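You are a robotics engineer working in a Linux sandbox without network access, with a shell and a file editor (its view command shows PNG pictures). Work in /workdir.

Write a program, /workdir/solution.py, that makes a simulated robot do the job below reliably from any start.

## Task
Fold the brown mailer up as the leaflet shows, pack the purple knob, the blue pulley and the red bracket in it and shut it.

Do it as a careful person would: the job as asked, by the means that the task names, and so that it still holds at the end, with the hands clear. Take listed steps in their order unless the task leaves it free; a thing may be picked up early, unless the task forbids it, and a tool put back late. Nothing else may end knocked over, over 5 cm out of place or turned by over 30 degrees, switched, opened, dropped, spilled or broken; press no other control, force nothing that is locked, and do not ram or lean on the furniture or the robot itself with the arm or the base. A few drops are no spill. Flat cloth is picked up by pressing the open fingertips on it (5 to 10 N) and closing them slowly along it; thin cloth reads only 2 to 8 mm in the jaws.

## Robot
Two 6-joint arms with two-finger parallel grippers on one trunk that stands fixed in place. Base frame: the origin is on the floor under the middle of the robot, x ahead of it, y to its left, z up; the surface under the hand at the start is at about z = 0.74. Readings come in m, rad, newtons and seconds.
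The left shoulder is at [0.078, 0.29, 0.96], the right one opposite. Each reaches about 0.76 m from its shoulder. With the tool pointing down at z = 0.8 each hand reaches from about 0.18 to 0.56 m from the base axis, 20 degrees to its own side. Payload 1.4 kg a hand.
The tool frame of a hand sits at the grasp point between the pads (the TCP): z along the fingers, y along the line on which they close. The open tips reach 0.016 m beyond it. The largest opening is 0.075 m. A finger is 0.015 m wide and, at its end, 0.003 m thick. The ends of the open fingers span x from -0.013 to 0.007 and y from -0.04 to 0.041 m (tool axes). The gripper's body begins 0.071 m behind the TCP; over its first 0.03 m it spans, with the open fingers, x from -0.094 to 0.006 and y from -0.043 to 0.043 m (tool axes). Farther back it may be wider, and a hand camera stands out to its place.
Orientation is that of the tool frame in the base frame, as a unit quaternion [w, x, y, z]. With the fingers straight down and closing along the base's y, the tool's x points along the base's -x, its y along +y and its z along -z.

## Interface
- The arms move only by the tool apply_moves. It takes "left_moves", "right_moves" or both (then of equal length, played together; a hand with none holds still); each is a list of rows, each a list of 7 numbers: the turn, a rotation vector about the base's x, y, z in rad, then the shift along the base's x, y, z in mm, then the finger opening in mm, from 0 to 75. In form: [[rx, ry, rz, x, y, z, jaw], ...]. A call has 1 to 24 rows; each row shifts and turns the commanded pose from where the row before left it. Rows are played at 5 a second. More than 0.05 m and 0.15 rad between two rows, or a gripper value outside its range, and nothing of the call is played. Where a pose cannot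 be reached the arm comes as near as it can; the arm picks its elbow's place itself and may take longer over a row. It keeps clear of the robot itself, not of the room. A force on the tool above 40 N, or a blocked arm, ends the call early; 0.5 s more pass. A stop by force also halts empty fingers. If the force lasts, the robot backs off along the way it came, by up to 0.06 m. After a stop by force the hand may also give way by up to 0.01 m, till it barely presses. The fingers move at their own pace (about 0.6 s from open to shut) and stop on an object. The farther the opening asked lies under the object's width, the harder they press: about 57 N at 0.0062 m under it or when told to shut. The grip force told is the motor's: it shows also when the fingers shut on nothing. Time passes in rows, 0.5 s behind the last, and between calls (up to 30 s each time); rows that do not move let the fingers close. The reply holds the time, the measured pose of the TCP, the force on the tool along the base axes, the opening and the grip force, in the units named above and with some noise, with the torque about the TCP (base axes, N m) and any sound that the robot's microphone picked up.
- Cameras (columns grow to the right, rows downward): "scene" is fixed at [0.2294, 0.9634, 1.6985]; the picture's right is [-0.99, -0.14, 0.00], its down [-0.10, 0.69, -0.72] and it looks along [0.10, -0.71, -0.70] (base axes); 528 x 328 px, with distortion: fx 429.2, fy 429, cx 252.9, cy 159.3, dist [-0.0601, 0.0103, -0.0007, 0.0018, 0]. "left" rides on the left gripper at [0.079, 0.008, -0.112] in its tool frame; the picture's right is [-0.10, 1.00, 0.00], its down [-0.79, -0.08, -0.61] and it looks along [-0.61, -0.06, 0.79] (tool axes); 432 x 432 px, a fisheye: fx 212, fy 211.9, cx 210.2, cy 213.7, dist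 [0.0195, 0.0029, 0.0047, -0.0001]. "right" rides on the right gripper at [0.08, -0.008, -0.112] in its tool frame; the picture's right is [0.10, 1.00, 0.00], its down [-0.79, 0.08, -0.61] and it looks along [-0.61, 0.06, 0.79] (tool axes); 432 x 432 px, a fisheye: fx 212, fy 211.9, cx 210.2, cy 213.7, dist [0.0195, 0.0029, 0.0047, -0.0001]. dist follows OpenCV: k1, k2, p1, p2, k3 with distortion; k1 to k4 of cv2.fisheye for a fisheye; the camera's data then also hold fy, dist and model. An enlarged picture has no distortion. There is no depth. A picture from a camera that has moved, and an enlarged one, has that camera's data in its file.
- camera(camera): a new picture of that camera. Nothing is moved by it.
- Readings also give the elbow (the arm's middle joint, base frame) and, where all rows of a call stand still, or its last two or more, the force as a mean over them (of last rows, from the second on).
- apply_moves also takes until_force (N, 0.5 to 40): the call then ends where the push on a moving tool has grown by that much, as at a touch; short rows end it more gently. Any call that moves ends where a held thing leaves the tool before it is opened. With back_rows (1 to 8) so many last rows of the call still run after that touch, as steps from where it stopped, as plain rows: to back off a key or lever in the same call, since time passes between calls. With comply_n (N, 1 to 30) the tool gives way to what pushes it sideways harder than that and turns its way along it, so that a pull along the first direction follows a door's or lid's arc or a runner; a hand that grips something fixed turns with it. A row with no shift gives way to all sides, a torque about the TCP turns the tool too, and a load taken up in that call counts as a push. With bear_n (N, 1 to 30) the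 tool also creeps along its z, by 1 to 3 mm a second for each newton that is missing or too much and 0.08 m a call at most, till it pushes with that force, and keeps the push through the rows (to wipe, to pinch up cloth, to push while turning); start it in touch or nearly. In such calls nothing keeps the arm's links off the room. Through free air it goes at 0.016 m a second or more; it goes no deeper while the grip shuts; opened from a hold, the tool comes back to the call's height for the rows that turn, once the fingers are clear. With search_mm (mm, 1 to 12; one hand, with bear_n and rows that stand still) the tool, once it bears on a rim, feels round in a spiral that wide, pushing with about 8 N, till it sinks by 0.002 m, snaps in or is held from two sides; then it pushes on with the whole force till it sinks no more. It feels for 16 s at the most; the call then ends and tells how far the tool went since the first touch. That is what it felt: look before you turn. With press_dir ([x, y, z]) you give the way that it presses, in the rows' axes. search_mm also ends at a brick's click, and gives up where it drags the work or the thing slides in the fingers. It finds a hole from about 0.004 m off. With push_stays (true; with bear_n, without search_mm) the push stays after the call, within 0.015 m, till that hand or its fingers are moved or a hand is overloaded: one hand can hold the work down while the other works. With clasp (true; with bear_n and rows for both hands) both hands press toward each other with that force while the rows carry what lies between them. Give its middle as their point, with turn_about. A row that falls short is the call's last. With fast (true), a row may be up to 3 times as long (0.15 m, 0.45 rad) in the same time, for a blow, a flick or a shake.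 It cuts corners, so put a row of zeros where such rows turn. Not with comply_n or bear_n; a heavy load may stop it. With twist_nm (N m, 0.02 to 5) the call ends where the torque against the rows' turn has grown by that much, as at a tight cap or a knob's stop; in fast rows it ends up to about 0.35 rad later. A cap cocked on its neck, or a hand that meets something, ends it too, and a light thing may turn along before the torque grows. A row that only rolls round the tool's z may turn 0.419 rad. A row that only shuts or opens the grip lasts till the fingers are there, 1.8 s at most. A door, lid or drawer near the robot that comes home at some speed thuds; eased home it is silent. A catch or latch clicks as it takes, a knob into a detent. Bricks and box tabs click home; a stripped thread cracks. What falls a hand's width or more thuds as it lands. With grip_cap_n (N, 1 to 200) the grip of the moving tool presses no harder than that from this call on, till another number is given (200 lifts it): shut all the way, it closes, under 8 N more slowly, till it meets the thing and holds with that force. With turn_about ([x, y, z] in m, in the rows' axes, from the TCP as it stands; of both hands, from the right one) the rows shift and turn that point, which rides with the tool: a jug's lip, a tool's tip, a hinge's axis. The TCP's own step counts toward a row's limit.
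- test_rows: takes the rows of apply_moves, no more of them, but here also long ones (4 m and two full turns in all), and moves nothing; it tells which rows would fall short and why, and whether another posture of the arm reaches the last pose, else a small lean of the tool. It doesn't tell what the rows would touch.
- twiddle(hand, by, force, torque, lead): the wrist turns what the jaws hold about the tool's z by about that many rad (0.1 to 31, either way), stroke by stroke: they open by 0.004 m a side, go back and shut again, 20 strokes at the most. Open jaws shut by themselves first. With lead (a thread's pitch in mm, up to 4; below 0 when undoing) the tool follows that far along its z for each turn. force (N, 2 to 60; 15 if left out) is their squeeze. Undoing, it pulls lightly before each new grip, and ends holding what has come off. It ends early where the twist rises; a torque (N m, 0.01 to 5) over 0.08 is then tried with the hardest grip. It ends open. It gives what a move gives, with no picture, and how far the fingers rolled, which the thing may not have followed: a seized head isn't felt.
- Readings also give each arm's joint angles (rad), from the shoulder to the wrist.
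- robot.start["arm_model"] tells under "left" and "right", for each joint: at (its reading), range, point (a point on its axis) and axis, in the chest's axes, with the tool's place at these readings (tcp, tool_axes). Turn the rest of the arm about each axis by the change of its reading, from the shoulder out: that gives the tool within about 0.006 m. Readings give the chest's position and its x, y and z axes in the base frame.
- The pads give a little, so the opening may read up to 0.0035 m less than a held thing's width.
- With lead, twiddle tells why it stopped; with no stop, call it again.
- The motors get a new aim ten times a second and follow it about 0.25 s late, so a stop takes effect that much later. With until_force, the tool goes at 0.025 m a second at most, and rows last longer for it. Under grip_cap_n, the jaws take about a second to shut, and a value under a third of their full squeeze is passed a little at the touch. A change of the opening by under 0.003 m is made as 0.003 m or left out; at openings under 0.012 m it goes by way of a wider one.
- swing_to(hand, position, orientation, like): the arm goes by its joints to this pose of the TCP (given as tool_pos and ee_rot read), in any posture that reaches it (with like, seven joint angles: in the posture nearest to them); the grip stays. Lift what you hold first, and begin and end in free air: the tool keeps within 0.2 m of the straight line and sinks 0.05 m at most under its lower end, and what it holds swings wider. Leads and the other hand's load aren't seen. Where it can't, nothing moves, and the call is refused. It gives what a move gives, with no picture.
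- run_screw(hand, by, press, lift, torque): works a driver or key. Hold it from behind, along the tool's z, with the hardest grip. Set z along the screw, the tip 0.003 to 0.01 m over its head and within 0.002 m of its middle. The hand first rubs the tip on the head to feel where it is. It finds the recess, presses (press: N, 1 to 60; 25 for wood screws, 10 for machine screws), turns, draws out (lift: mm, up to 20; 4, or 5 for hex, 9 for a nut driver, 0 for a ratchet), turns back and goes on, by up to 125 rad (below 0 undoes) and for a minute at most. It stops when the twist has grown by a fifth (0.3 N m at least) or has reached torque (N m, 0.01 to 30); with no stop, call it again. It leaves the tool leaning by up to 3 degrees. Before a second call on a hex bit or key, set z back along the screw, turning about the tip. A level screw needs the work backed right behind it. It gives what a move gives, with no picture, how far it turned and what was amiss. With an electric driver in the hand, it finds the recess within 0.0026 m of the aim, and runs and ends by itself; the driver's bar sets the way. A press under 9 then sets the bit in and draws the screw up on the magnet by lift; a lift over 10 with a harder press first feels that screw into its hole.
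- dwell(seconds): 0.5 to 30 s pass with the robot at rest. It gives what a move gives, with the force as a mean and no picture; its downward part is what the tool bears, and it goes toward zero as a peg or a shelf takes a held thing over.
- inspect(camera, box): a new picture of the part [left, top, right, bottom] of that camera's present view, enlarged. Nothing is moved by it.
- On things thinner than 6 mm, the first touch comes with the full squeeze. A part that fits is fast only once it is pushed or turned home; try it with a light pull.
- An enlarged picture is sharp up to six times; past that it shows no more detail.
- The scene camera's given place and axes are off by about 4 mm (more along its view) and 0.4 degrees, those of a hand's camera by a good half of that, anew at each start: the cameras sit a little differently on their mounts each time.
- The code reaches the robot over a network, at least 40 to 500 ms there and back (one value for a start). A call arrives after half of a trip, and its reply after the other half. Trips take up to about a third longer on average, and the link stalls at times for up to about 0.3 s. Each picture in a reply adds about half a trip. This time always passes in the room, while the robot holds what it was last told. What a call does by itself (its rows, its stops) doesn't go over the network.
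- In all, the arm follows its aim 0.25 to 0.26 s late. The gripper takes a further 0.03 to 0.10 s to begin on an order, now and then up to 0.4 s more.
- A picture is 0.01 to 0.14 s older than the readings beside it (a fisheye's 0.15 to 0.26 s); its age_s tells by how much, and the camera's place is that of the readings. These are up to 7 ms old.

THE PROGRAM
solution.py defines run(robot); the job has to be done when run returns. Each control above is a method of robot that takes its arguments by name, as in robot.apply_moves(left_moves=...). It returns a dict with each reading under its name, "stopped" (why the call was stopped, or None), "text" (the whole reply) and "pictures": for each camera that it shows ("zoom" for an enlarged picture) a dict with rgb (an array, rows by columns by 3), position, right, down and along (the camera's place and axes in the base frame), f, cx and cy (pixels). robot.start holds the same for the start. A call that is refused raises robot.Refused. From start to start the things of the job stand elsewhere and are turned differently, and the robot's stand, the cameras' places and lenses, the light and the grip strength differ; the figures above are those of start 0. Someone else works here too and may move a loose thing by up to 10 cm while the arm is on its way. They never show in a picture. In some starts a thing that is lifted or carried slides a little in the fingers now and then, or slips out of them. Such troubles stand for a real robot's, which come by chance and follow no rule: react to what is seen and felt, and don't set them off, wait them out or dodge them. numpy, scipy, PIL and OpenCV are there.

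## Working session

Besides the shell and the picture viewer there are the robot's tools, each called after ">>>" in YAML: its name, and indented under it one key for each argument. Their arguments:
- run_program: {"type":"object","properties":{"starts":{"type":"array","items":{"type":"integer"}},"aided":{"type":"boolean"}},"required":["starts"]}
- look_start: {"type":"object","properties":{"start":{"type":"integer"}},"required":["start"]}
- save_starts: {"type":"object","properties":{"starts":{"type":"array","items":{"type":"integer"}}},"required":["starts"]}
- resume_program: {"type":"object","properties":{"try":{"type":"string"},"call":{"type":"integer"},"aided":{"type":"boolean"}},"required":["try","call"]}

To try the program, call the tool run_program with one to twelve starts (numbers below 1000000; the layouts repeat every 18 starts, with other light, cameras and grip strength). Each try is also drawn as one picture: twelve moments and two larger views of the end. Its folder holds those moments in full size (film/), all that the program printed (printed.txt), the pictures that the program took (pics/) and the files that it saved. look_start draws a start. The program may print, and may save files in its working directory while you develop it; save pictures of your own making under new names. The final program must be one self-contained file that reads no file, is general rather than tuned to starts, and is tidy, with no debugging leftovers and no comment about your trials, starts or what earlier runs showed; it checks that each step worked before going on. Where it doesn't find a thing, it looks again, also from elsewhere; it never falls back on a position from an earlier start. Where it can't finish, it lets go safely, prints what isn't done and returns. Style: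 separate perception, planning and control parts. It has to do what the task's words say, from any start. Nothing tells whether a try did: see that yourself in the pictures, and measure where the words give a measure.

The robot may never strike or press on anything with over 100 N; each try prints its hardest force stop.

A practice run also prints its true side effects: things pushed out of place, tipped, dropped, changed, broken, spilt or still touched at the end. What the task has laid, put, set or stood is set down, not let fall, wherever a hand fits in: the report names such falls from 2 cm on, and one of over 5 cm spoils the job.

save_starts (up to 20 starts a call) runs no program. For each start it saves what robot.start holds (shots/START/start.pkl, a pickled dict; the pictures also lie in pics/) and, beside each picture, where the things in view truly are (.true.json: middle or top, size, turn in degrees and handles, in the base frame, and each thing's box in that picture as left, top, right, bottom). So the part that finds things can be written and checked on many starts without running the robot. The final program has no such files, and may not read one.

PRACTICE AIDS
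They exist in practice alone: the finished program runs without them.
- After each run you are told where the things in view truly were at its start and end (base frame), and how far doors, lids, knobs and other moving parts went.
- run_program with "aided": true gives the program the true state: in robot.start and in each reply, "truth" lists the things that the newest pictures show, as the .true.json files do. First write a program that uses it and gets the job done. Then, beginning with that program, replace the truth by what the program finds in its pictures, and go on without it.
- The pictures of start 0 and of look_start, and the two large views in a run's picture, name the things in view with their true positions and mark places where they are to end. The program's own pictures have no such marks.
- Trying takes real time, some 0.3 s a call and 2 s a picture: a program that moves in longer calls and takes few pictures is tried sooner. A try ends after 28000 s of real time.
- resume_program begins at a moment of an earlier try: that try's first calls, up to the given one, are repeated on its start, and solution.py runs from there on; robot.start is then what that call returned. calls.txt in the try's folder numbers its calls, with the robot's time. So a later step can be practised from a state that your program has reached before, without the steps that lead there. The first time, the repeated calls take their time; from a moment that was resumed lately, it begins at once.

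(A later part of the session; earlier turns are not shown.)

```bash
cd /workdir; cat dev/ctl.py
```

```text
from geo import *
from pnp import *
from scipy.optimize import least_squares
import pickle,time,os
DOWN=np.array([[-1.,0,0],[0,1,0],[0,0,-1]])
HANDS=('left','right'); SIDE={'left':1,'right':-1}
TIP=16.
def lerp(A,B,t):
    return pose(rotv(t*vec(B[:3,:3]@A[:3,:3].T))@A[:3,:3],A[:3,3]+t*(B[:3,3]-A[:3,3]))
def nsteps(A,B,mm=40,rad=0.13):
    return max(1,int(np.ceil(max(np.linalg.norm(B[:3,3]-A[:3,3])/mm,np.linalg.norm(vec(B[:3,:3]@A[:3,:3].T))/rad))))
P6=lambda x:pose(rotv(np.radians(x[3:])),x[:3])
class Arm:
    SAG=np.array([0,0.05,0.05,0.6,1.4,0])
    SIG=np.array([.3,.3,.4,4,4,4, 20,20,20,.6,.6,1.5, 2,2,4,.3,.3,.4])
    def __init__(s,start,h):
        s.h=h; s.kin=Kin(start['arm_model'][h]); s.x=np.zeros(18); s.obs=[]
        rd=tool_read(start,h); s.M=inv(rd)@Cam(start['pictures'][h]).T
        s.cmd=rd.copy(); s.q=s.kin.ik(rd)[0]; s.jaw=75.; s.goal=rd.copy(); s.qg=s.q.copy()
        s.lag=np.radians([.35,.8,.8,.6,.45,.45]); s.dir=np.zeros(6); s.bias=np.zeros(6); s.apply(s.x)
    def apply(s,x):
        s.x=x; b=pose(None,s.kin.pt[0]); s.base=b@P6(x[6:12])@inv(b); s.mount=s.M@P6(x[12:])
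    def gt(s,q):
        T,p,a=s.kin.chain(q)
        c=np.array([(p[1]+p[2])/2,(p[2]+p[3])/2,(p[3]+p[4])/2,p[4],app(T,[-40,0,-110])]); m=np.array([1.4,1,.45,.4,.75])*9.81e-3
        d=c[None]-p[:,None]; t=(-d[...,1]*a[:,None,0]+d[...,0]*a[:,None,1])*m
        return np.sum(t*(np.arange(1,6)[None]>=np.arange(6)[:,None]),1)
    def off(s,q): return np.radians(s.x[:6]+s.SAG*s.gt(q))
    def true(s,q=None):
        q=s.q if q is None else q
        return s.base@s.kin.fk(q+s.off(q))
    def solve(s,T,q):
        for _ in range(2):
            o=s.off(q); qt,e=s.kin.ik(inv(s.base)@T,q+o,rng=s.kin.rng+o[:,None]+[0.05,-0.05]); q=qt-o
        return q,e
    def fit(s):
        G=[np.radians(s.SAG*s.gt(q)) for q,_ in s.obs]
        def res(x):
            s.apply(x); r=[]
            for (q,C),g in zip(s.obs,G):
                F=s.base@s.kin.fk(q+np.radians(x[:6])+g); T=C@inv(s.mount)
                r.append(np.r_[(T[:3,3]-F[:3,3])/1.0,np.degrees(vec(T[:3,:3]@F[:3,:3].T))/0.2])
            return np.r_[np.ravel(r),x/s.SIG]
        o=least_squares(res,s.x,x_scale=s.SIG); s.apply(o.x)
        s.goal=s.true(s.qg)
        return o.fun[:-18].reshape(-1,6)
class Ctl:
    def __init__(s,robot):
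        s.robot=robot; s.start=s.r=robot.start; s.arm={h:Arm(robot.start,h) for h in HANDS}; s.calls=0; s.truth={}; s.seen(robot.start); s.trace=[]; s.npic=0; s.pic=robot.start['pictures']['left']
    def __getstate__(s):
        d={k:v for k,v in s.__dict__.items() if k not in('robot','start','trace')}; d['r']={k:v for k,v in s.r.items() if k!='pictures'}; return d
    def auto(s):
        if s.robot: os.makedirs('ck',exist_ok=True); pickle.dump(s,open(f'ck/{s.calls}.pkl','wb'))
    def save(s,name):
        if s.robot: pickle.dump(s,open(f'ck_{name}.pkl','wb'))
        s.log('CHECKPOINT',name,'call',s.calls)
    @staticmethod
    def load(robot,path):
        s=pickle.load(open(path,'rb')); s.robot=robot; s.trace=[]; return s
    def log(s,*a):
        with open('log.txt' if s.robot else '/dev/stdout','a') as f: print(f"[{s.calls} t={s.r.get('t',0):.0f} w={time.strftime('%M:%S')}]",*a,file=f)
    def seen(s,r):
        s.fresh=[]
        for t in r.get('truth',[]): s.truth[t['name']]=t; s.fresh.append(t['name'])
    def angles(s,*names):
        return {k:round(s.truth['brown mailer '+v]['now'],1) for k,v in TRUE.items() if 'brown mailer '+v in s.fresh and (k in names or (not names and abs(s.truth['brown mailer '+v]['now'])>0.5))}
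    def boxnow(s):
        t=s.truth['brown mailer']; return (t['centre'],t['yaw'],t['tilt'])
    def call(s,name,**kw):
        if s.robot is None:
            s.calls+=1
            for a in s.arm.values(): a.q=a.qg.copy()
            return dict(s.r,pictures={c:s.pic for c in ('left','right','scene','zoom')},stopped=None)
        r=getattr(s.robot,name)(**kw); s.calls+=1; s.seen(r)
        if 't' in r:
            s.r=r
            for h,a in s.arm.items(): a.q=a.kin.ik(tool_read(r,h),np.array(r[h+'_joint angles'])[a.kin.idx])[0]
            extra={k:v for k,v in r.items() if k not in('stopped','text','t','truth','pictures','chest position','chest axes') and not k.startswith(('left_','right_')) and 'joints allow' not in k and 'so far' not in k}
            if r['stopped'] or extra: s.log('!!',r['stopped'] or extra)
            if r['stopped'] and 'now the measured' in r['stopped']:
                for h,a in s.arm.items():
                    if h+'_moves' in kw: a.cmd=tool_read(r,h); a.qg=a.q.copy(); a.goal=a.true()
        return r
    def play(s,paths,ff=True,**opt):
        """paths: hand -> list of (true pose, jaw)"""
        n=max(len(p) for p in paths.values()); rows={}
        for h,p in paths.items():
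            a=s.arm[h]; p=list(p)+[p[-1]]*(n-len(p)); rows[h]=[]; ref=a.q.copy(); q=a.qg; worst=(1,None)
            for T,jaw in p:
                q,e=a.solve(T,q)
                if e[0]>3: raise RuntimeError(f'IK short {h} {e} {np.degrees(q)} {T[:3,3]}')
                if e[1]>worst[0]: worst=(round(e[1]),np.round(np.degrees(q)))
                d=q-ref; mv=np.abs(d)>np.radians(0.12); a.dir=np.where(mv,np.sign(d),a.dir*0.8); ref=np.where(mv,q,ref)
                qc=np.clip(q+(a.lag*a.dir if ff else 0)+a.bias,*a.kin.rng.T); C=a.kin.fk(qc); a.qc=qc
                turn=vec(C[:3,:3]@a.cmd[:3,:3].T); sh=C[:3,3]-a.cmd[:3,3]
                k=min(1,0.148/max(np.linalg.norm(turn),1e-9),49.5/max(np.linalg.norm(sh),1e-9)); turn*=k; sh*=k
                a.cmd=pose(rotv(turn)@a.cmd[:3,:3],a.cmd[:3,3]+sh)
                rows[h].append([*map(float,turn),*map(float,sh),float(jaw)])
            a.goal,a.jaw,a.qg=p[-1][0],p[-1][1],q
            if worst[0]>1: s.log('IK lean',h,worst)
        for k in range(0,n,24):
            r=s.call('apply_moves',**{h+'_moves':v[k:k+24] for h,v in rows.items()},**opt)
            if r['stopped']: break
        s.auto()
        return r
    def line(s,h,T,jaw=None,mm=35,rad=0.11,frm=None):
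        a=s.arm[h]; A=a.goal if frm is None else frm; n=nsteps(A,T,mm,rad)
        return [(lerp(A,T,(k+1)/n),a.jaw if jaw is None else jaw) for k in range(n)]
    def via(s,h,Ts,jaw=None,mm=35,rad=0.11):
        out=[]; A=s.arm[h].goal
        for T in Ts: out+=s.line(h,T,jaw,mm,rad,A); A=T
        return out
    def go(s,h,*Ts,jaw=None,mm=35,rad=0.11,**opt): return s.play({h:s.via(h,Ts,jaw,mm,rad)},**opt)
    def err(s,h):
        a=s.arm[h]; return app(a.true(),[0,0,TIP])-app(a.goal,[0,0,TIP])
    def look(s,h):
        return Cam(s.call('camera',camera=h)['pictures'][h])
    def snap(s,name,cam='scene',at=None,half=45):
        if at is None: p=s.call('camera',camera=cam)['pictures'][cam]
        else:
            c=s.scene if cam=='scene' else None
            x,y=c.proj(at); x=np.clip(x,half*1.6,528-half*1.6); y=np.clip(y,half,328-half)
            p=s.call('inspect',camera=cam,box=[int(x-half*1.6),int(y-half),int(x+half*1.6),int(y+half)])['pictures']['zoom']
        if s.robot is None: return p
        s.npic+=1; im=p['rgb'][:,:,::-1].copy(); cv2.putText(im,name,(4,16),0,0.55,(0,255,255),1,cv2.LINE_AA); cv2.imwrite(f's_{s.npic:03d}_{name}.png',im); return p
    def calib_shot(s,h,cam=None):
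        a=s.arm[h]; cam=cam or s.look(h)
        if s.robot is None: return
        q=a.kin.ik(cam.T@inv(a.M),a.q)[0]
        Tcb,n,e=fit_flat(cam,inv(a.true(q)@a.mount)@s.B)
        C=s.B@inv(Tcb); d=(C@inv(a.mount))[:3,3]-a.true(q)[:3,3]
        if n>60 and e<0.3: a.obs.append((q,C)); r=a.fit()
        s.log('calib',h,n,round(e,2),'pred err',np.round(d,1),np.round(a.x,1))
def tip_pose(R,p,at=(0,0,TIP)):
    return pose(R,np.asarray(p,float)-R@np.asarray(at,float))
def hand_R(yaw,lean=0,to=0):
    """yaw: where the blade's back points (0 = ahead); the tip is leaned by lean degrees toward azimuth to"""
    return rz(to)@ry(-lean)@rz(-to)@rz(yaw)@DOWN
PARK={'left':pose(rz(-20)@DOWN,[300,330,1020]),'right':pose(rz(20)@DOWN,[300,-330,1020])}
def calibrate(C):
    for h in HANDS: C.calib_shot(h,Cam(C.start['pictures'][h]))
    views=[((20,110,120),-10,25,-90),((10,120,110),-90,10,0),((30,130,130),-60,45,-80),((20,100,130),-30,8,180),((60,110,120),30,25,0)]
    for p,yaw,lean,to in views:
        C.play({h:C.line(h,pose(hand_R(s*yaw,lean,s*to),app(C.B,np.array(p)*[1,s,1]))) for h,s in SIDE.items()})
        for h in HANDS: C.calib_shot(h)
def status(C,tag,*hs):
    s=' '.join(f"{h[0]}:tip{np.round(app(inv(C.B)@C.arm[h].true(),[0,0,TIP]),1)} err{np.round(C.B[:3,:3].T@C.err(h),1)} F{np.round(C.B[:3,:3].T@C.r[h+'_wrist_force'])}" for h in hs)
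    t=C.truth['brown mailer']; b=inv(C.B)@truth_box([t])
    C.log(tag,s,C.angles(),'box',np.round(b[:2,3]),round(np.degrees(vec(b[:3,:3])[2])),t['tilt'])
def bp(C,p,yaw,lean=0,to=0,at=(0,0,TIP)):
    return C.B@tip_pose(hand_R(yaw,lean,to),p,at)
from body import *
from scipy.spatial import cKDTree
def poly_dist(P,poly):
    a=poly; d=np.roll(poly,-1,0)-a; w=P[:,None,:2]-a; t=np.clip((w*d).sum(-1)/(d*d).sum(-1),0,1)
    e=np.linalg.norm(w-t[...,None]*d,axis=-1).min(1)
    cross=((w[...,1]<0)!=(w[...,1]<d[:,1]))&(w[...,0]<d[:,0]*w[...,1]/np.where(d[:,1]==0,1e-9,d[:,1]))
    e[cross.sum(1)%2==1]=0
    return np.hypot(e,np.maximum(np.abs(P[:,2]-THICK/2)-THICK/2,0))
def cloud(C,h,T,jaw):
    a=C.arm[h]; q,e=a.solve(T,a.kin.ik(T,np.radians([30,30,90,50,90,0]))[0]); T=a.true(q); H=hand_points(jaw)
    A=app(a.base,arm_points(a.kin,q+a.off(q)))
    return np.concatenate([app(T,H),A]),np.r_[H[:,2],np.full(len(A),-300)],q,e
def check(C,tag,ang,**hs):
    out=[tag]; cl={}
    PT=panel_poses(ang)
    for h,(T,jaw) in hs.items():
        P,z,q,e=cloud(C,h,T,jaw); cl[h]=P; far=z<-15
        d={k:poly_dist(app(inv(C.B@PT[k]),P[far]),v[3]).min() for k,v in PANELS.items()}
        pl=np.hypot(np.maximum(P[:,0]-160,0),np.maximum(P[:,2]-850,0)).min()
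        out.append(f"{h[0]} q{np.round(np.degrees(q)).astype(int).tolist()} e{e[1]:.0f} tbl{P[far,2].min()-TABLE:.0f} plat{pl:.0f} "+' '.join(f'{k}:{v:.0f}' for k,v in d.items() if v<15))
    if len(cl)==2: out.append(f"hh{cKDTree(cl['left']).query(cl['right'])[0].min():.0f}")
    print(' | '.join(out))
def render(C,ang,views=((200,30),(270,20),(180,89)),size=420,**hs):
    PT=panel_poses(ang); ims=[]
    for az,el in views:
        V=np.array([[0,1,0],[0,0,-1],[-1,0,0]])@ry(el)@rz(-az); im=np.full((size,size,3),255,np.uint8); sc=size/620; items=[]
        pr=lambda P:(P-[40,0,90])@V.T*sc+[size/2,size/2,0]
        for k,v in PANELS.items():
            Q=pr(app(PT[k],np.c_[v[3],np.full(len(v[3]),THICK/2)])); cv2.fillPoly(im,[np.int32(Q[:,:2])],(170,205,230)); items.append(Q)
        for Q in items: cv2.polylines(im,[np.int32(Q[:,:2])],True,(30,60,110),1)
        for h,(T,jaw) in hs.items():
            for p in pr(app(inv(C.B),cloud(C,h,T,jaw)[0])): cv2.circle(im,(int(p[0]),int(p[1])),0,(0,0,200) if h=='left' else (200,0,0),1)
        ims.append(im)
    return np.hstack(ims)
def HR(yaw,side=0,fore=0):
    """yaw: azimuth of the blade's back; fore: tip leans toward the blade's back; side: tip leans to its left (tool +y)"""
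    return rz(yaw)@rx(side)@ry(-fore)@DOWN
def hp(C,p,yaw,side=0,fore=0,y=0,x=None):
    if x is None: x=4 if fore>3 else -7 if fore<-3 else -1.5
    return C.B@tip_pose(HR(yaw,side,fore),p,(x,y,TIP))
def route(C,h,pts,mm=12,rad=0.08):
    """pts: (T,jaw[,mm])"""
    a=C.arm[h]; A,j0=a.goal,a.jaw; out=[]
    for p in pts:
        T,j=p[0],p[1]; n=nsteps(A,T,p[2] if len(p)>2 else mm,rad)
        out+=[(lerp(A,T,(k+1)/n),j0+(j-j0)*(k+1)/n) for k in range(n)]; A,j0=T,j
    return out
def fork(C,H,az,a,r,lean,J,flip=1,dz=0,fore=0):
    """outer pad's tip edge at angle a, radius r from hinge point H; az: outward azimuth"""
    o=rz(az)[:,0]; p=np.asarray(H,float)+r*(np.cos(np.radians(a))*o+[0,0,np.sin(np.radians(a))])+[0,0,dz]
    return hp(C,p,az-90*flip,-lean*flip,fore,flip*J/2),J
```

```bash
cd /workdir; cat dev/st3.py dev/st4.py dev/st5.py
```

```text
from st2 import *
from scipy.optimize import least_squares
PIV={'front':(-61.5,0),'back':(61.5,0),'lid':(119,0),'tuck':(238.6,0)}
for n,s_ in (('L',1),('R',-1)): PIV.update({'bear'+n:(91,95*s_),'fear'+n:(-91.3,95*s_),'outer'+n:(0,98.3*s_),'top'+n:(0,156.4*s_),'inner'+n:(0,163*s_),'wing'+n:(177,87*s_)})
def true_state(C):
    """box pose (6 DOF) and angles from the listed panels"""
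    T={k:C.truth['brown mailer '+v] for k,v in TRUE.items() if 'brown mailer '+v in C.fresh}
    A={**{k:C.truth['brown mailer '+v]['now'] for k,v in TRUE.items() if 'brown mailer '+v in C.truth}}; free=[k for k in ('front','back','lid') if k not in T]
    m=C.truth['brown mailer']; B0=truth_box([m])
    def un(x): return B0@pose(rotv(x[3:6]/200),x[:3]),{**A,**{k:A.get(k,0)+x[6+i] for i,k in enumerate(free)}}
    def res(x):
        B,a=un(x); PT=panel_poses(a); r=[app(B,[0,0,1.4])-1000*np.array(m['centre'])] if 'brown mailer' in C.fresh else []
        for k,t in T.items():
            F=B@PT[k]; r.append(app(F,[*PIV[k],1.4])-1000*np.array(t['pivot'])); r.append(60*(F[:3,:3]@[*PANELS[k][2],0]-t['axis']))
        return np.r_[np.ravel(r),x[6:]*0.02,x[:6]*0.002]
    o=least_squares(res,np.zeros(6+len(free))); B,a=un(o.x)
    return B,a,np.sqrt(np.mean(o.fun**2))
def flat(B): return pose(rz(np.degrees(np.arctan2(-B[0,1],B[1,1]))),[B[0,3],B[1,3],TABLE])
def pitched(a,u): return about([u,0,THICK/2],[0,1,0],np.radians(a))
def mir(h,T): return T if h=='left' else MIR@T@MIR
def vecm(h,B,v): return B[:3,:3]@(np.array(v,float)*[1,SIDE[h],1])
class Front:
    """a hand that pinches the front wall; G is the tool in the wall's flat coordinates as the left hand sees it"""
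    def __init__(s,C,h,v=48,side=15,depth=28):
        s.C,s.h=C,h; R=ry(-90)@rx(-side)@rz(-90)@DOWN; s.G=pose(R,np.array([-120+depth,v,THICK/2])-R@[-1.5,0,TIP])
    def __call__(s,a=90,B=None,push=(0,0,0),jaw=0,step=14,back=0,extra=0):
        B=s.C.B if B is None else B; T=panel_poses(dict(front=a))['front']@s.G
        T=about(app(T,[0,0,TIP]),[0,1,0],np.radians(extra))@T@pose(None,[0,0,-back])
        return Aim(B@mir(s.h,T),jaw,vecm(s.h,s.C.B,push),step)
    def refit(s,B,a):
        G=inv(panel_poses(dict(front=a))['front'])@mir(s.h,inv(B)@s.C.arm[s.h].true()); D=inv(s.G)@G
        s.C.log('front grip',np.round(app(G,[-1.5,0,TIP]),1),np.round(np.degrees(vec(D[:3,:3])),1)); s.G=G
def back_over(C,g,h='left',fore=30):
    o=OTHER[h]; fl=at(C,o,yaw=-30,lean=(-22,25)); C.touch=('wingL','lid'); C.ang=dict(back=55,wingL=18)
    C.move({o:[fl((-30,0,30)),fl((-30,0,THICK),step=10),fl((-30,0,THICK),push=(0,0,-20))]},'hold')
    C.move({h:[g(75,12,25),g(94,4,fore,push=(0,0,-3))]},'94',ang=dict(back=94,wingL=4))
    C.move({h:[g(96,4,fore,push=(0,0,-6))],o:[fl((-30,0,THICK)),fl((-42,0,20)),fl((-85,0,45)),at(C,o,yaw=-40,lean=(-15,30))((-110,190,110))]},'off')
    for th,l in ((122,-5),(152,-10)): C.move({h:[g(th-14,0,fore,lid=l+2,push=(0,0,-6)),g(th,0,fore,lid=l,push=(0,0,-6))]},str(th),ang=dict(back=th,lid=l,wingL=0))
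    C.dwell(6,'held')
    C.move({h:[g(125,0,fore,lid=-5,push=(0,0,-4)),g(105,0,fore,lid=-4,push=(0,0,-2)),g(84,2,fore,lid=-2)]},'84',ang=dict(back=84,lid=-2))
def front_tilt(C,g,h='left',fore=30,lift=120,air=pose(rz(18),[385,10,TABLE])):
    C.locate(); g.refit(89,2,fore); C.touch=('wingL','lid'); C.ang=dict(back=80)
    C.move({h:[g(76,5,fore,lift=20),g(68,7,fore,lift=50),g(60,8,fore,lift=lift,B=air,step=20)]},'tilt',ang=dict(back=68,lid=0,tilt=14,lift=lift),wait=2); C.B=air
def front_pinch(C,g,h='left',fore=30,t=50,lift=120,goal=pose(None,[395,-20,TABLE])):
    o=OTHER[h]; f=Front(C,o,56,22); C.touch=('wingL','lid','front'); air=C.B
    B,A=(air@pose(None,[0,0,lift])@pitched(14,61.5),{}) if C.robot is None else true_state(C)[:2]
    tilt=np.degrees(np.arcsin(-B[2,0])); level=B@inv(pitched(tilt,61.5)); C.B=flat(level); C.log('air',tilt,inv(air)@level)
    E=app(inv(C.B)@B@panel_poses(A)['front'],[-120,SIDE[o]*56,1.4]); R=ry(-t)@rx(-22)@rz(-90)@DOWN
    k=lambda du,dz,step=30:Aim(C.B@about([0,SIDE[o]*56,E[2]],[1,0,0],np.arcsin(B[2,1]))@mir(o,pose(R,np.array([E[0]+du,56,E[2]+dz])-R@[-1.5,0,TIP])),46,np.zeros(3),step)
    C.move({o:[k(-25,25)]},'pre'); C.shot('air',o); C.move({o:[k(-16,2),k(28,0,step=10)]},'fork'); C.shot('fork',o)
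    T=f(90-t-26,level@pitched(26,61.5))
    C.move({o:[T._replace(T=lerp(k(28,0).T,T.T,0.7),jaw=40),T._replace(jaw=12),T]},'pinch',wait=3,ang=dict(tilt=26,front=14,back=80))
    if C.robot: B,A,e=true_state(C); f.refit(B,A['front'])
    D=inv(air@pose(None,[0,0,lift]))@level; L=[];F=[]
    for w in np.linspace(0,1,15)[1:]:
        Bw=lerp(air,goal,np.interp(w,[.3,.9],[0,1])); z=lift*np.interp(w,[.3,1],[1,0]); th=np.interp(w,[0,1],[60,80])
        L.append(g(th,np.interp(w,[0,1],[8,3]),fore,lift=z,B=Bw,step=40)); F.append(f(np.interp(w,[0,.3,.8],[14,50,90]),Bw@pose(None,[0,0,z])@lerp(D,np.eye(4),min(1,w*1.5))@pitched((80-th)*26/20,61.5),step=40))
    C.move({h:L,o:F},'down',ang=dict(front=90,tilt=0,lift=0)); C.B=goal
    C.move({o:[F[-1]._replace(push=np.array([0,0,-8.]))]},'press')
    T=L[-1]._replace(jaw=30,step=20); C.move({h:[T,T,T._replace(T=T.T@pose(None,[0,0,-60]))]},'free')
    if C.robot: B,A,e=true_state(C); f.refit(B,A['front'])
    C.move({o:[f(90),f(90,push=(0,0,-12))]},'placed'); C.shot('placed',h); C.locate()
    return f

def back_crease(C,g,h='left',fore=30,top=156):
    o=OTHER[h]; C.touch=('wingL','lid','back'); C.ang=dict(back=96,wingL=4); p=at(C,o,yaw=-40,lean=(0,20))
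    C.move({h:[g(110,2,fore,lid=-2,push=(0,0,-6)),g(124,0,fore,lid=-4,push=(0,0,-6)),g(138,0,fore,lid=-6,push=(0,0,-6))],o:[p((-40,240,120)),p((45,220,90))]},'138',ang=dict(back=132,lid=0,wingL=0))
    def k(a,F,dz=0): return p((61.5-47*cosd(180-a)+1.4*sind(a),40,1.4+47*sind(a)+1.4+dz),push=(0,0,-F),step=30 if dz else 8)
    C.move({o:[p((36,130,65)),k(134,0,18),k(136,3)]},'land')
    C.move({o:[k(143,6),k(150,8),k(top,9)],h:[g(143,-1,fore,lid=-8,push=(0,0,-4)),g(148,-3,fore,lid=-10,push=(0,0,-4)),g(152,-5,fore,lid=-10,push=(0,0,-4))]},'crease',ang=dict(back=top,lid=-10))
    C.dwell(9,'held')
    C.move({o:[k(146,0),k(140,0,25),p((36,130,70)),p((30,230,100))],h:[g(142,0,fore,lid=-6,push=(0,0,-5))]},'off',ang=dict(back=136,lid=0))
    C.move({h:[g(125,0,fore,lid=-4,push=(0,0,-4)),g(105,0,fore,lid=-3,push=(0,0,-2)),g(90,2,fore,lid=-1)],o:[at(C,o,yaw=-40,lean=(-15,25))((-110,190,160))]},'90',ang=dict(back=90,lid=-1))
from st3 import *
from body import FINGER
def _edges():
    z=np.arange(16,-41,-2.); zs=[16,8,0,-10,-20,-30,-41][::-1]; b=np.interp(z,zs,[-7,-15,-23,-32,-42,-52,-70][::-1]); t=np.interp(z,zs,[2.5,4,5.5,9,13,18,22][::-1])
    return np.array([(x,y,zz) for zz,bb,tt in zip(z,b,t) for x in np.linspace(bb,5,6) for y in (0,tt)])
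EDGES=_edges()
def inside(P,poly):
    a=poly; d=np.roll(poly,-1,0)-a; w=P[:,None,:2]-a
    return (((w[...,1]<0)!=(w[...,1]<d[:,1]))&(w[...,0]<d[:,0]*w[...,1]/np.where(d[:,1]==0,1e-9,d[:,1]))).sum(1)%2==1
def against(panel,ang,spot,R,jaw=0,finger=0,gap=0):
    """tool pose (box frame, left-hand view) whose finger touches the panel's underside, the tip over `spot`"""
    F=panel_poses(ang)[panel]; T=pose(R,app(F,[*spot,0])-R@[-1.5,finger*jaw/2,TIP]); f=EDGES+[0,jaw/2,0]
    P=app(inv(F)@T,np.concatenate([f*[1,s,1] for s in ((finger,) if finger else (1,-1))])); d=P[inside(P,PANELS[panel][3]),2].max()
    return pose(None,-(d+gap)*F[:3,2])@T
def A_(C,h,T,jaw=0,push=(0,0,0),step=14): return Aim(C.B@mir(h,T),jaw,vecm(h,C.B,push),step)
def table(keys,x):
    K=np.array(keys,float); return [np.interp(x,K[:,0],K[:,i]) for i in range(1,K.shape[1])]
def sync(C,f=None):
    if C.robot is None: return
    B,A,e=true_state(C); C.B=flat(B); C.ang={**C.ang,'front':A['front'],'back':A['back']}
    if f: f.refit(B,A['front'])
def side_ang(C,h,**kw): return {(k+('L' if h=='left' else 'R') if k not in('front','back','lid','tuck') else k):v for k,v in kw.items()}
def ears(C,h,top=152):
    W=dict(front=C.ang['front'],back=C.ang['back']); S=lambda **k:side_ang(C,h,**k); p=at(C,h)
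    def e(name,a,F=1.5,step=14):
        keys=[(0,0,-6,14),(45,0,-10,16),(90,0,-18,22),(155,0,-14,22)] if name=='fear' else [(0,0,0,46),(45,0,-18,44),(70,-20,-24,44),(100,-75,-20,39),(155,-85,-20,36)]
        y,lu,lv=table(keys,a); ang=dict(W,**{name+'L':a}); T=against(name+'L',ang,(-61.5-28 if name=='fear' else 61.5+21,95+42),attitude(y,(lu,lv)))
        return A_(C,h,T,0,F*panel_poses(ang)[name+'L'][:3,2],step)
    up=lambda A,d,step=30:A._replace(T=pose(None,vecm(h,C.B,d))@A.T,push=np.zeros(3),step=step)
    C.touch=tuple(S(fear=0)); s=e('fear',-18,0)
    C.move({h:[p((-20,215,110),lean=(-15,35)),up(s,(0,10,55)),s]},'f0')
    C.move({h:[e('fear',a) for a in(0,20,40,60,80,100)]},'f100',ang=S(fear=100))
    C.move({h:[e('fear',a) for a in(118,135,top)]},'fover',ang=S(fear=top),wait=10)
    s=e('fear',95,0); C.move({h:[e('fear',125,0),s,up(s,(0,12,45))]},'foff',ang=S(fear=85))
    C.touch=tuple(S(bear=0)); s=e('bear',-20,0)
    C.move({h:[p((0,175,70),lean=(-5,40)),up(s,(0,45,10)),s]},'b0')
    C.move({h:[e('bear',a) for a in(0,20,40,60,80,100)]},'b100',ang=S(bear=100))
    C.move({h:[e('bear',a) for a in(118,135,top)]},'bover',ang=S(bear=top),wait=10)
    s=e('bear',95,0); C.move({h:[e('bear',125,0),s,up(s,(-10,30,35))]},'boff',ang=S(bear=85))
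def flap(C,h,f,wall=86,u=-22,lift=50):
    o=OTHER[h]; S=lambda **k:side_ang(C,h,**k); C.touch=tuple(S(inner=0,outer=0,top=0,fear=0,bear=0)); p=at(C,h); down=(0,0,-12)
    def k(a,t=0,i=0,lv=50,d=42,J=0,F=0,gap=None,step=12):
        ang=dict(outerL=a,topL=t,innerL=i); R=attitude(0,(np.interp(a+t,[60,135],[-10,-19]),lv)); PT=panel_poses(ang)
        for _ in range(1 if gap is None else 4):
            T=against('innerL',ang,(u,163+d),R,J,-1)
            if gap is not None:
                P=app(T,(EDGES+[0,J/2,0])); P=P[P[:,2]<max(60,P[:,2].min()+1)]; J=float(np.clip(J+(99.7+gap-P[:,1].min())/cosd(lv),0,74))
        return A_(C,h,T,J,F*PT['innerL'][:3,2],step)
    C.move({h:[p((u-10,250,45),lean=(-10,50)),p((u-10,240,5),lean=(-10,50))],o:[f(wall),f(wall,pose(None,[0,0,lift])@C.B,step=20)]},'lift',ang=dict(tilt=23,front=wall-23))
    C.move({h:[p((u-10,205,5),lean=(-10,50),step=10)]},'under')
    C.move({h:[k(17),k(21),k(25),k(28)],o:[f(wall,pose(None,[0,0,lift*w])@C.B,step=20) for w in(.7,.35,0)]+[f(wall,push=down)]},'down',ang=S(tilt=0,front=wall,outer=28) if 0 else {**S(outer=28),'tilt':0,'front':wall})
    C.move({h:[k(a,lv=np.interp(a,[30,60,90],[50,45,30]),F=1) for a in(40,52,64,77,90)]},'up',ang=S(outer=90)); C.shot('up',o)
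    C.move({h:[k(90,20,lv=28,F=2.5),k(90,45,lv=25,J=25,F=3),k(90,68,lv=23,J=50,F=3,gap=20)],o:[f(90,push=down)]},'t68',ang=S(top=68))
    C.move({h:[k(90,90,lv=20,J=60,F=3,gap=10)]},'t90',ang=S(top=90)); C.shot('t90',o)
    C.move({h:[k(90,90,15,lv=15,J=60,F=3,gap=3,step=6),k(90,90,32,lv=9,J=50,F=3,gap=0,step=6)]},'i32',ang=S(inner=32))
    C.move({h:[k(90,90,47,lv=3,J=40,F=2,gap=0,step=5),k(90,90,62,lv=0,J=30,F=1,gap=0,step=5)]},'i62',ang=S(inner=62)); C.shot('i62',o)
    E=k(90,90,90,lv=0,J=10,gap=0,step=5)
    C.move({h:[k(90,90,76,lv=0,J=20,gap=0,step=5),E,E._replace(jaw=0)]},'shut',ang=S(inner=90),wait=4); C.log(C.r['text'][-300:]); C.shot('shut',o)
    C.move({h:[E._replace(jaw=30)]},'open',wait=4)

def nudge(C,h,to=96):
    C.touch=tuple(side_ang(C,h,wing=0)); R=attitude(0,(0,50)); p=at(C,h,lean=(0,50)); b=C.ang['back']
    k=lambda a,F=0:A_(C,h,against('wingL',dict(back=a),(185,116),R),0,(-F,0,0))
    s=k(min(b,80)-10); out=lambda A,d:A._replace(T=pose(None,vecm(h,C.B,d))@A.T,step=30,push=np.zeros(3))
    C.move({h:[p((10,190,100)),out(s,(0,55,0)),s]},'n0')
    C.move({h:[k(82,1),k(90,1.5),k(to,1.5)]},'nudge',ang=dict(back=92),wait=3)
    C.move({h:[k(84),out(k(84),(0,60,0))]},'noff',ang=dict(back=90))
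from st4 import *
def full(C,tag,n='L'):
    if C.robot: B,a,e=true_state(C); C.log('  >',tag,' '.join(f'{k}={a[k]:.1f}' for k in('front','back','lid')+tuple(k+n for k in('bear','fear','outer','top','inner'))),[l for l in C.r['text'].split('\n') if any(w in l.lower() for w in('click','sound','hear','thud'))])
def curler(C,h,u=-22,fore=(-10,-19)):
    def k(a,t=0,i=0,lv=50,d=42,J=0,F=0,gap=None,step=12):
        ang=dict(outerL=a,topL=t,innerL=i); R=attitude(0,(np.interp(a+t,[60,135],fore),lv)); PT=panel_poses(ang)
        for _ in range(1 if gap is None else 4):
            T=against('innerL',ang,(u,163+d),R,J,-1)
            if gap is not None:
                P=app(T,(EDGES+[0,J/2,0])); P=P[P[:,2]<max(60,P[:,2].min()+1)]; J=float(np.clip(J+(99.7+gap-P[:,1].min())/cosd(lv),0,74))
        return A_(C,h,T,J,F*PT['innerL'][:3,2],step)
    return k
def nudge2(C,h,lid=6,wait=3):
    C.touch=tuple(side_ang(C,h,wing=0)); R=attitude(0,(0,50)); p=at(C,h,lean=(0,50)); b=C.ang['back']; l0=C.ang.get('lid',0)
    k=lambda a,l,F=0:A_(C,h,against('wingL',dict(back=a,lid=l),(185,112),R),0,(-F,0,0))
    s=k(min(b,80)-10,l0); out=lambda A,d:A._replace(T=pose(None,vecm(h,C.B,d))@A.T,step=30,push=np.zeros(3))
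    C.move({h:[p((10,200,100)),out(s,(0,55,0)),s]},'n0')
    C.move({h:[k(82,l0,1),k(90,l0,1.5)]+[k(93,l,1.5) for l in np.linspace(l0,lid,4)]},'nudge',ang=dict(back=92,lid=lid),wait=wait); full(C,'n')
    C.move({h:[k(90,lid*.6),k(82,lid*.4),out(k(82,lid*.4),(0,60,0))]},'noff',ang=dict(back=85,lid=lid*.4)); full(C,'n')
def roll(C,h,f,u=-22):
    o=OTHER[h]; S=lambda **k:side_ang(C,h,**k); C.touch=tuple(S(inner=0,outer=0,top=0,fear=0,bear=0)); p=at(C,h,lean=(-10,50)); down=(0,0,-12); k=curler(C,h,u)
    def go(aims,tag,**kw): C.move(aims,tag,**kw); full(C,tag)
    go({h:[p((u-10,250,90)),p((u-10,245,30)),p((u-10,235,5)),p((u-10,205,5),step=10)],o:[f(92,push=down)]},'under')
    go({h:[k(25)]+[k(a,lv=np.interp(a,[30,60,90],[50,45,30]),F=1) for a in(40,52,64,77,90)]},'up',ang=S(outer=90))
    go({h:[k(90,20,lv=28,F=2.5),k(90,45,lv=25,J=25,F=3),k(90,68,lv=23,J=50,F=3,gap=20)]},'t68',ang=S(top=68))
    go({h:[k(90,90,lv=20,J=60,F=3,gap=10)]},'t90',ang=S(top=90))
    go({h:[k(90,90,15,lv=15,J=60,F=3,gap=3,step=6),k(90,90,32,lv=9,J=50,F=3,gap=0,step=6)]},'i32',ang=S(inner=32))
    go({h:[k(90,90,47,lv=3,J=40,F=2,gap=0,step=5),k(90,90,62,lv=0,J=30,F=1,gap=0,step=5)]},'i62',ang=S(inner=62))
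    E=k(90,90,90,lv=0,J=10,gap=0,step=5)
    go({h:[k(90,90,76,lv=0,J=20,gap=0,step=5)]},'i76',ang=S(inner=76),wait=2)
    go({h:[E._replace(jaw=12)]},'j12',ang=S(inner=90),wait=3)
    go({h:[E._replace(jaw=0)]},'shut',wait=4)
    go({h:[E._replace(jaw=30)]},'open',wait=4)
def cap(C,h,n,jaw=0,wait=6):
    a=C.arm[h]; C.move({h:[Aim(a.goal,jaw,a.push,10)]},f'cap{n}',wait=wait,grip_cap_n=n)
def let_go(C,h,jaw=30,back=60):
    a=C.arm[h]; T=Aim(a.goal,a.jaw,np.zeros(3),20); O=T._replace(jaw=jaw)
    return [T,O,O,O._replace(T=O.T@pose(None,[0,0,-back]))]
def push_back(C,h,F=6):
    C.touch=tuple(side_ang(C,h,wing=0,bear=0,back=0))+C.touch; R=attitude(0,(0,55)); p=at(C,h,lean=(0,50))
    k=lambda a,F=0,gap=0,step=10:A_(C,h,against('back',dict(back=a),(61.5+30,72),R,gap=gap),0,(-F,0,0),step)
    out=lambda A,d:A._replace(T=pose(None,vecm(h,C.B,d))@A.T,step=30,push=np.zeros(3)); s=k(78,gap=14,step=20)
    C.move({h:[p((-20,190,100)),out(s,(-20,115,20)),out(s,(0,105,0)),s]},'pb0')
    C.move({h:[k(82,1),k(88,3),k(92,F)]},'push',ang=dict(back=92),wait=3); full(C,'push')
    return [k(90),s,out(s,(0,105,0))]
def clamp_ears(C,h,f,J=1.9,fork=True):
    o=OTHER[h]; S=lambda **k:side_ang(C,h,**k); C.touch=tuple(S(fear=0,bear=0,front=0)); p=at(C,h,lean=(-28,0)); n=S(x=0).popitem()[0][1]
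    if fork: C.move({h:[p((-10,150,100),jaw=40),p((-12,96,75),jaw=40),p((4,96,16),jaw=40,step=14)],o:[f(92,push=(0,0,-8))]},'fork'); C.shot('fork',o)
    C.move({h:[p((4,95,16),jaw=15),p((4,95,16),jaw=J)]},'light',wait=4); full(C,'light',n); C.log(C.r[h+'_grip_force'],C.r[h+'_grip_width'])
    C.move({h:[p((-1,95,4),step=4,jaw=J),p((-1,95,4),push=(-2,0,-8),jaw=J)]},'drag',wait=2,ang=dict(back=92)); full(C,'drag',n); C.log(C.r[h+'_grip_force'],C.r[h+'_grip_width'])
    C.move({h:[p((-1,95,4),push=(0,0,-8))]},'hard',wait=4); full(C,'hard',n); C.log(C.r[h+'_grip_force'],C.r[h+'_grip_width'])
    C.move({o:let_go(C,o)},'let go'); full(C,'let go',n)
class Rigid:
    """a hand that holds the box rigidly"""
    def __init__(s,C,h):
        s.C,s.h=C,h; s.G=inv(C.B)@(C.arm[h].true() if C.robot else C.arm[h].goal)
    def __call__(s,roll=0,F=0,B=None,step=14):
        k=SIDE[s.h]; T=about([0,k*98.3,1.4],[-k,0,0],np.radians(roll))
        return Aim((s.C.B if B is None else B)@T@s.G,0,np.array([0,0,-float(F)]),step)
def side(C,h,H,u=-22):
    o=OTHER[h]; S=lambda **k:side_ang(C,h,**k); C.touch=tuple(S(inner=0,outer=0,top=0,fear=0,bear=0))+C.keep; p=at(C,h,lean=(-10,50)); k=curler(C,h,u,(-12,-24)); n=S(x=0).popitem()[0][1]
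    def go(aims,tag,**kw): C.move(aims,tag,**kw); full(C,tag,n)
    go({h:[p((u-10,215,90)),p((u-10,250,45)),p((u-10,240,5))],o:[H(0,2),H(4),H(8)]},'tilt')
    go({h:[p((u-10,205,5),step=10)]},'under')
    go({h:[k(14),k(18),k(22),k(26),k(30)],o:[H(5),H(2),H(0),H(0,10)]},'down',ang=S(outer=28))
    go({h:[k(a,lv=np.interp(a,[30,60,90],[50,45,30]),F=1) for a in(40,52,64,77,90)]},'up',ang=S(outer=90))
    go({h:[k(90,20,lv=28,F=2.5),k(90,45,lv=25,J=25,F=3),k(90,68,lv=23,J=50,F=3,gap=20),k(90,90,lv=20,J=60,F=3,gap=10)]},'t90',ang=S(top=90))
    go({h:[k(90,90,15,lv=15,J=60,F=3,gap=3,step=6),k(90,90,32,lv=9,J=50,F=3,gap=0,step=6)]},'i32',ang=S(inner=32))
    go({h:[k(90,90,47,lv=3,J=40,F=2,gap=0,step=5),k(90,90,62,lv=0,J=30,F=1,gap=0,step=5)]},'i62',ang=S(inner=62))
    E=k(90,90,90,lv=0,J=10,gap=0,step=5)
    go({h:[k(90,90,76,lv=0,J=20,gap=0,step=5)]},'i76',ang=S(inner=76),wait=2)
    go({h:[E._replace(jaw=0)]},'shut',ang=S(inner=90),wait=4)
    go({h:[E._replace(jaw=30)]},'open',wait=4)
def ears2(C,h,top=152):
    W=dict(front=C.ang['front'],back=C.ang['back']); S=lambda **k:side_ang(C,h,**k); p=at(C,h)
    def e(name,a,F=1.5,step=14):
        keys=[(-15,0,-2,16),(55,0,-17,18),(152,0,-22,21)] if name=='fear' else [(-15,68,-3,44),(152,68,-33,43)]
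        y,lu,lv=table(keys,a); ang=dict(W,**{name+'L':a}); T=against(name+'L',ang,(-61.5-30 if name=='fear' else 61.5+30,95+42),attitude(y,(lu,lv)))
        return A_(C,h,T,0,F*panel_poses(ang)[name+'L'][:3,2],step)
    up=lambda A,d,step=30:A._replace(T=pose(None,vecm(h,C.B,d))@A.T,push=np.zeros(3),step=step)
    C.touch=tuple(S(fear=0))+C.keep; s=e('fear',-18,0)
    C.move({h:[up(s,(0,10,55)),s]},'f0')
    C.move({h:[e('fear',a) for a in(0,20,40,60,80,100,118,135,top)]},'fover',ang=S(fear=top),wait=8)
    s=e('fear',95,0); C.move({h:[e('fear',125,0),s,up(s,(0,20,45))]},'foff',ang=S(fear=85))
    C.touch=tuple(S(bear=0))+C.keep; s=e('bear',-20,0)
    C.move({h:[up(s,(-60,45,25)),up(s,(0,40,5)),s]},'b0')
    C.move({h:[e('bear',a) for a in(0,20,40,60,80,100,118,135,top)]},'bover',ang=S(bear=top),wait=8)
    s=e('bear',95,0); C.move({h:[e('bear',125,0),s,up(s,(-5,50,25))]},'boff',ang=S(bear=85))
def grab_wall(C,h):
    p=at(C,h,lean=(-28,0)); C.keep=tuple(side_ang(C,h,outer=0,inner=0,top=0,fear=0,bear=0)); C.touch=C.keep
    C.move({h:[p((-25,95,85),jaw=40),p((-5,95,24),jaw=40,step=14)]},'fork'); C.move({h:[p((-5,95,24),jaw=15),p((-5,95,24))]},'grab',wait=3); sync(C)
    return Rigid(C,h)
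def press_top(C,h):
    n='L' if h=='left' else 'R'; G=C.arm[h].goal; p=at(C,h,yaw=-70,lean=(-18,0))
    C.move({h:[Aim(G@pose(None,[0,0,-60]),30,np.zeros(3),20),p((-10,93,80))]},'pre'); full(C,'pre',n)
    C.move({h:[p((-5,93,62),step=6),p((-5,93,61),push=(0,0,-19))]},'press',wait=5); full(C,'press',n)
    C.move({h:[p((-5,93,62)),p((-10,93,85))]},'off'); full(C,'off',n)
```

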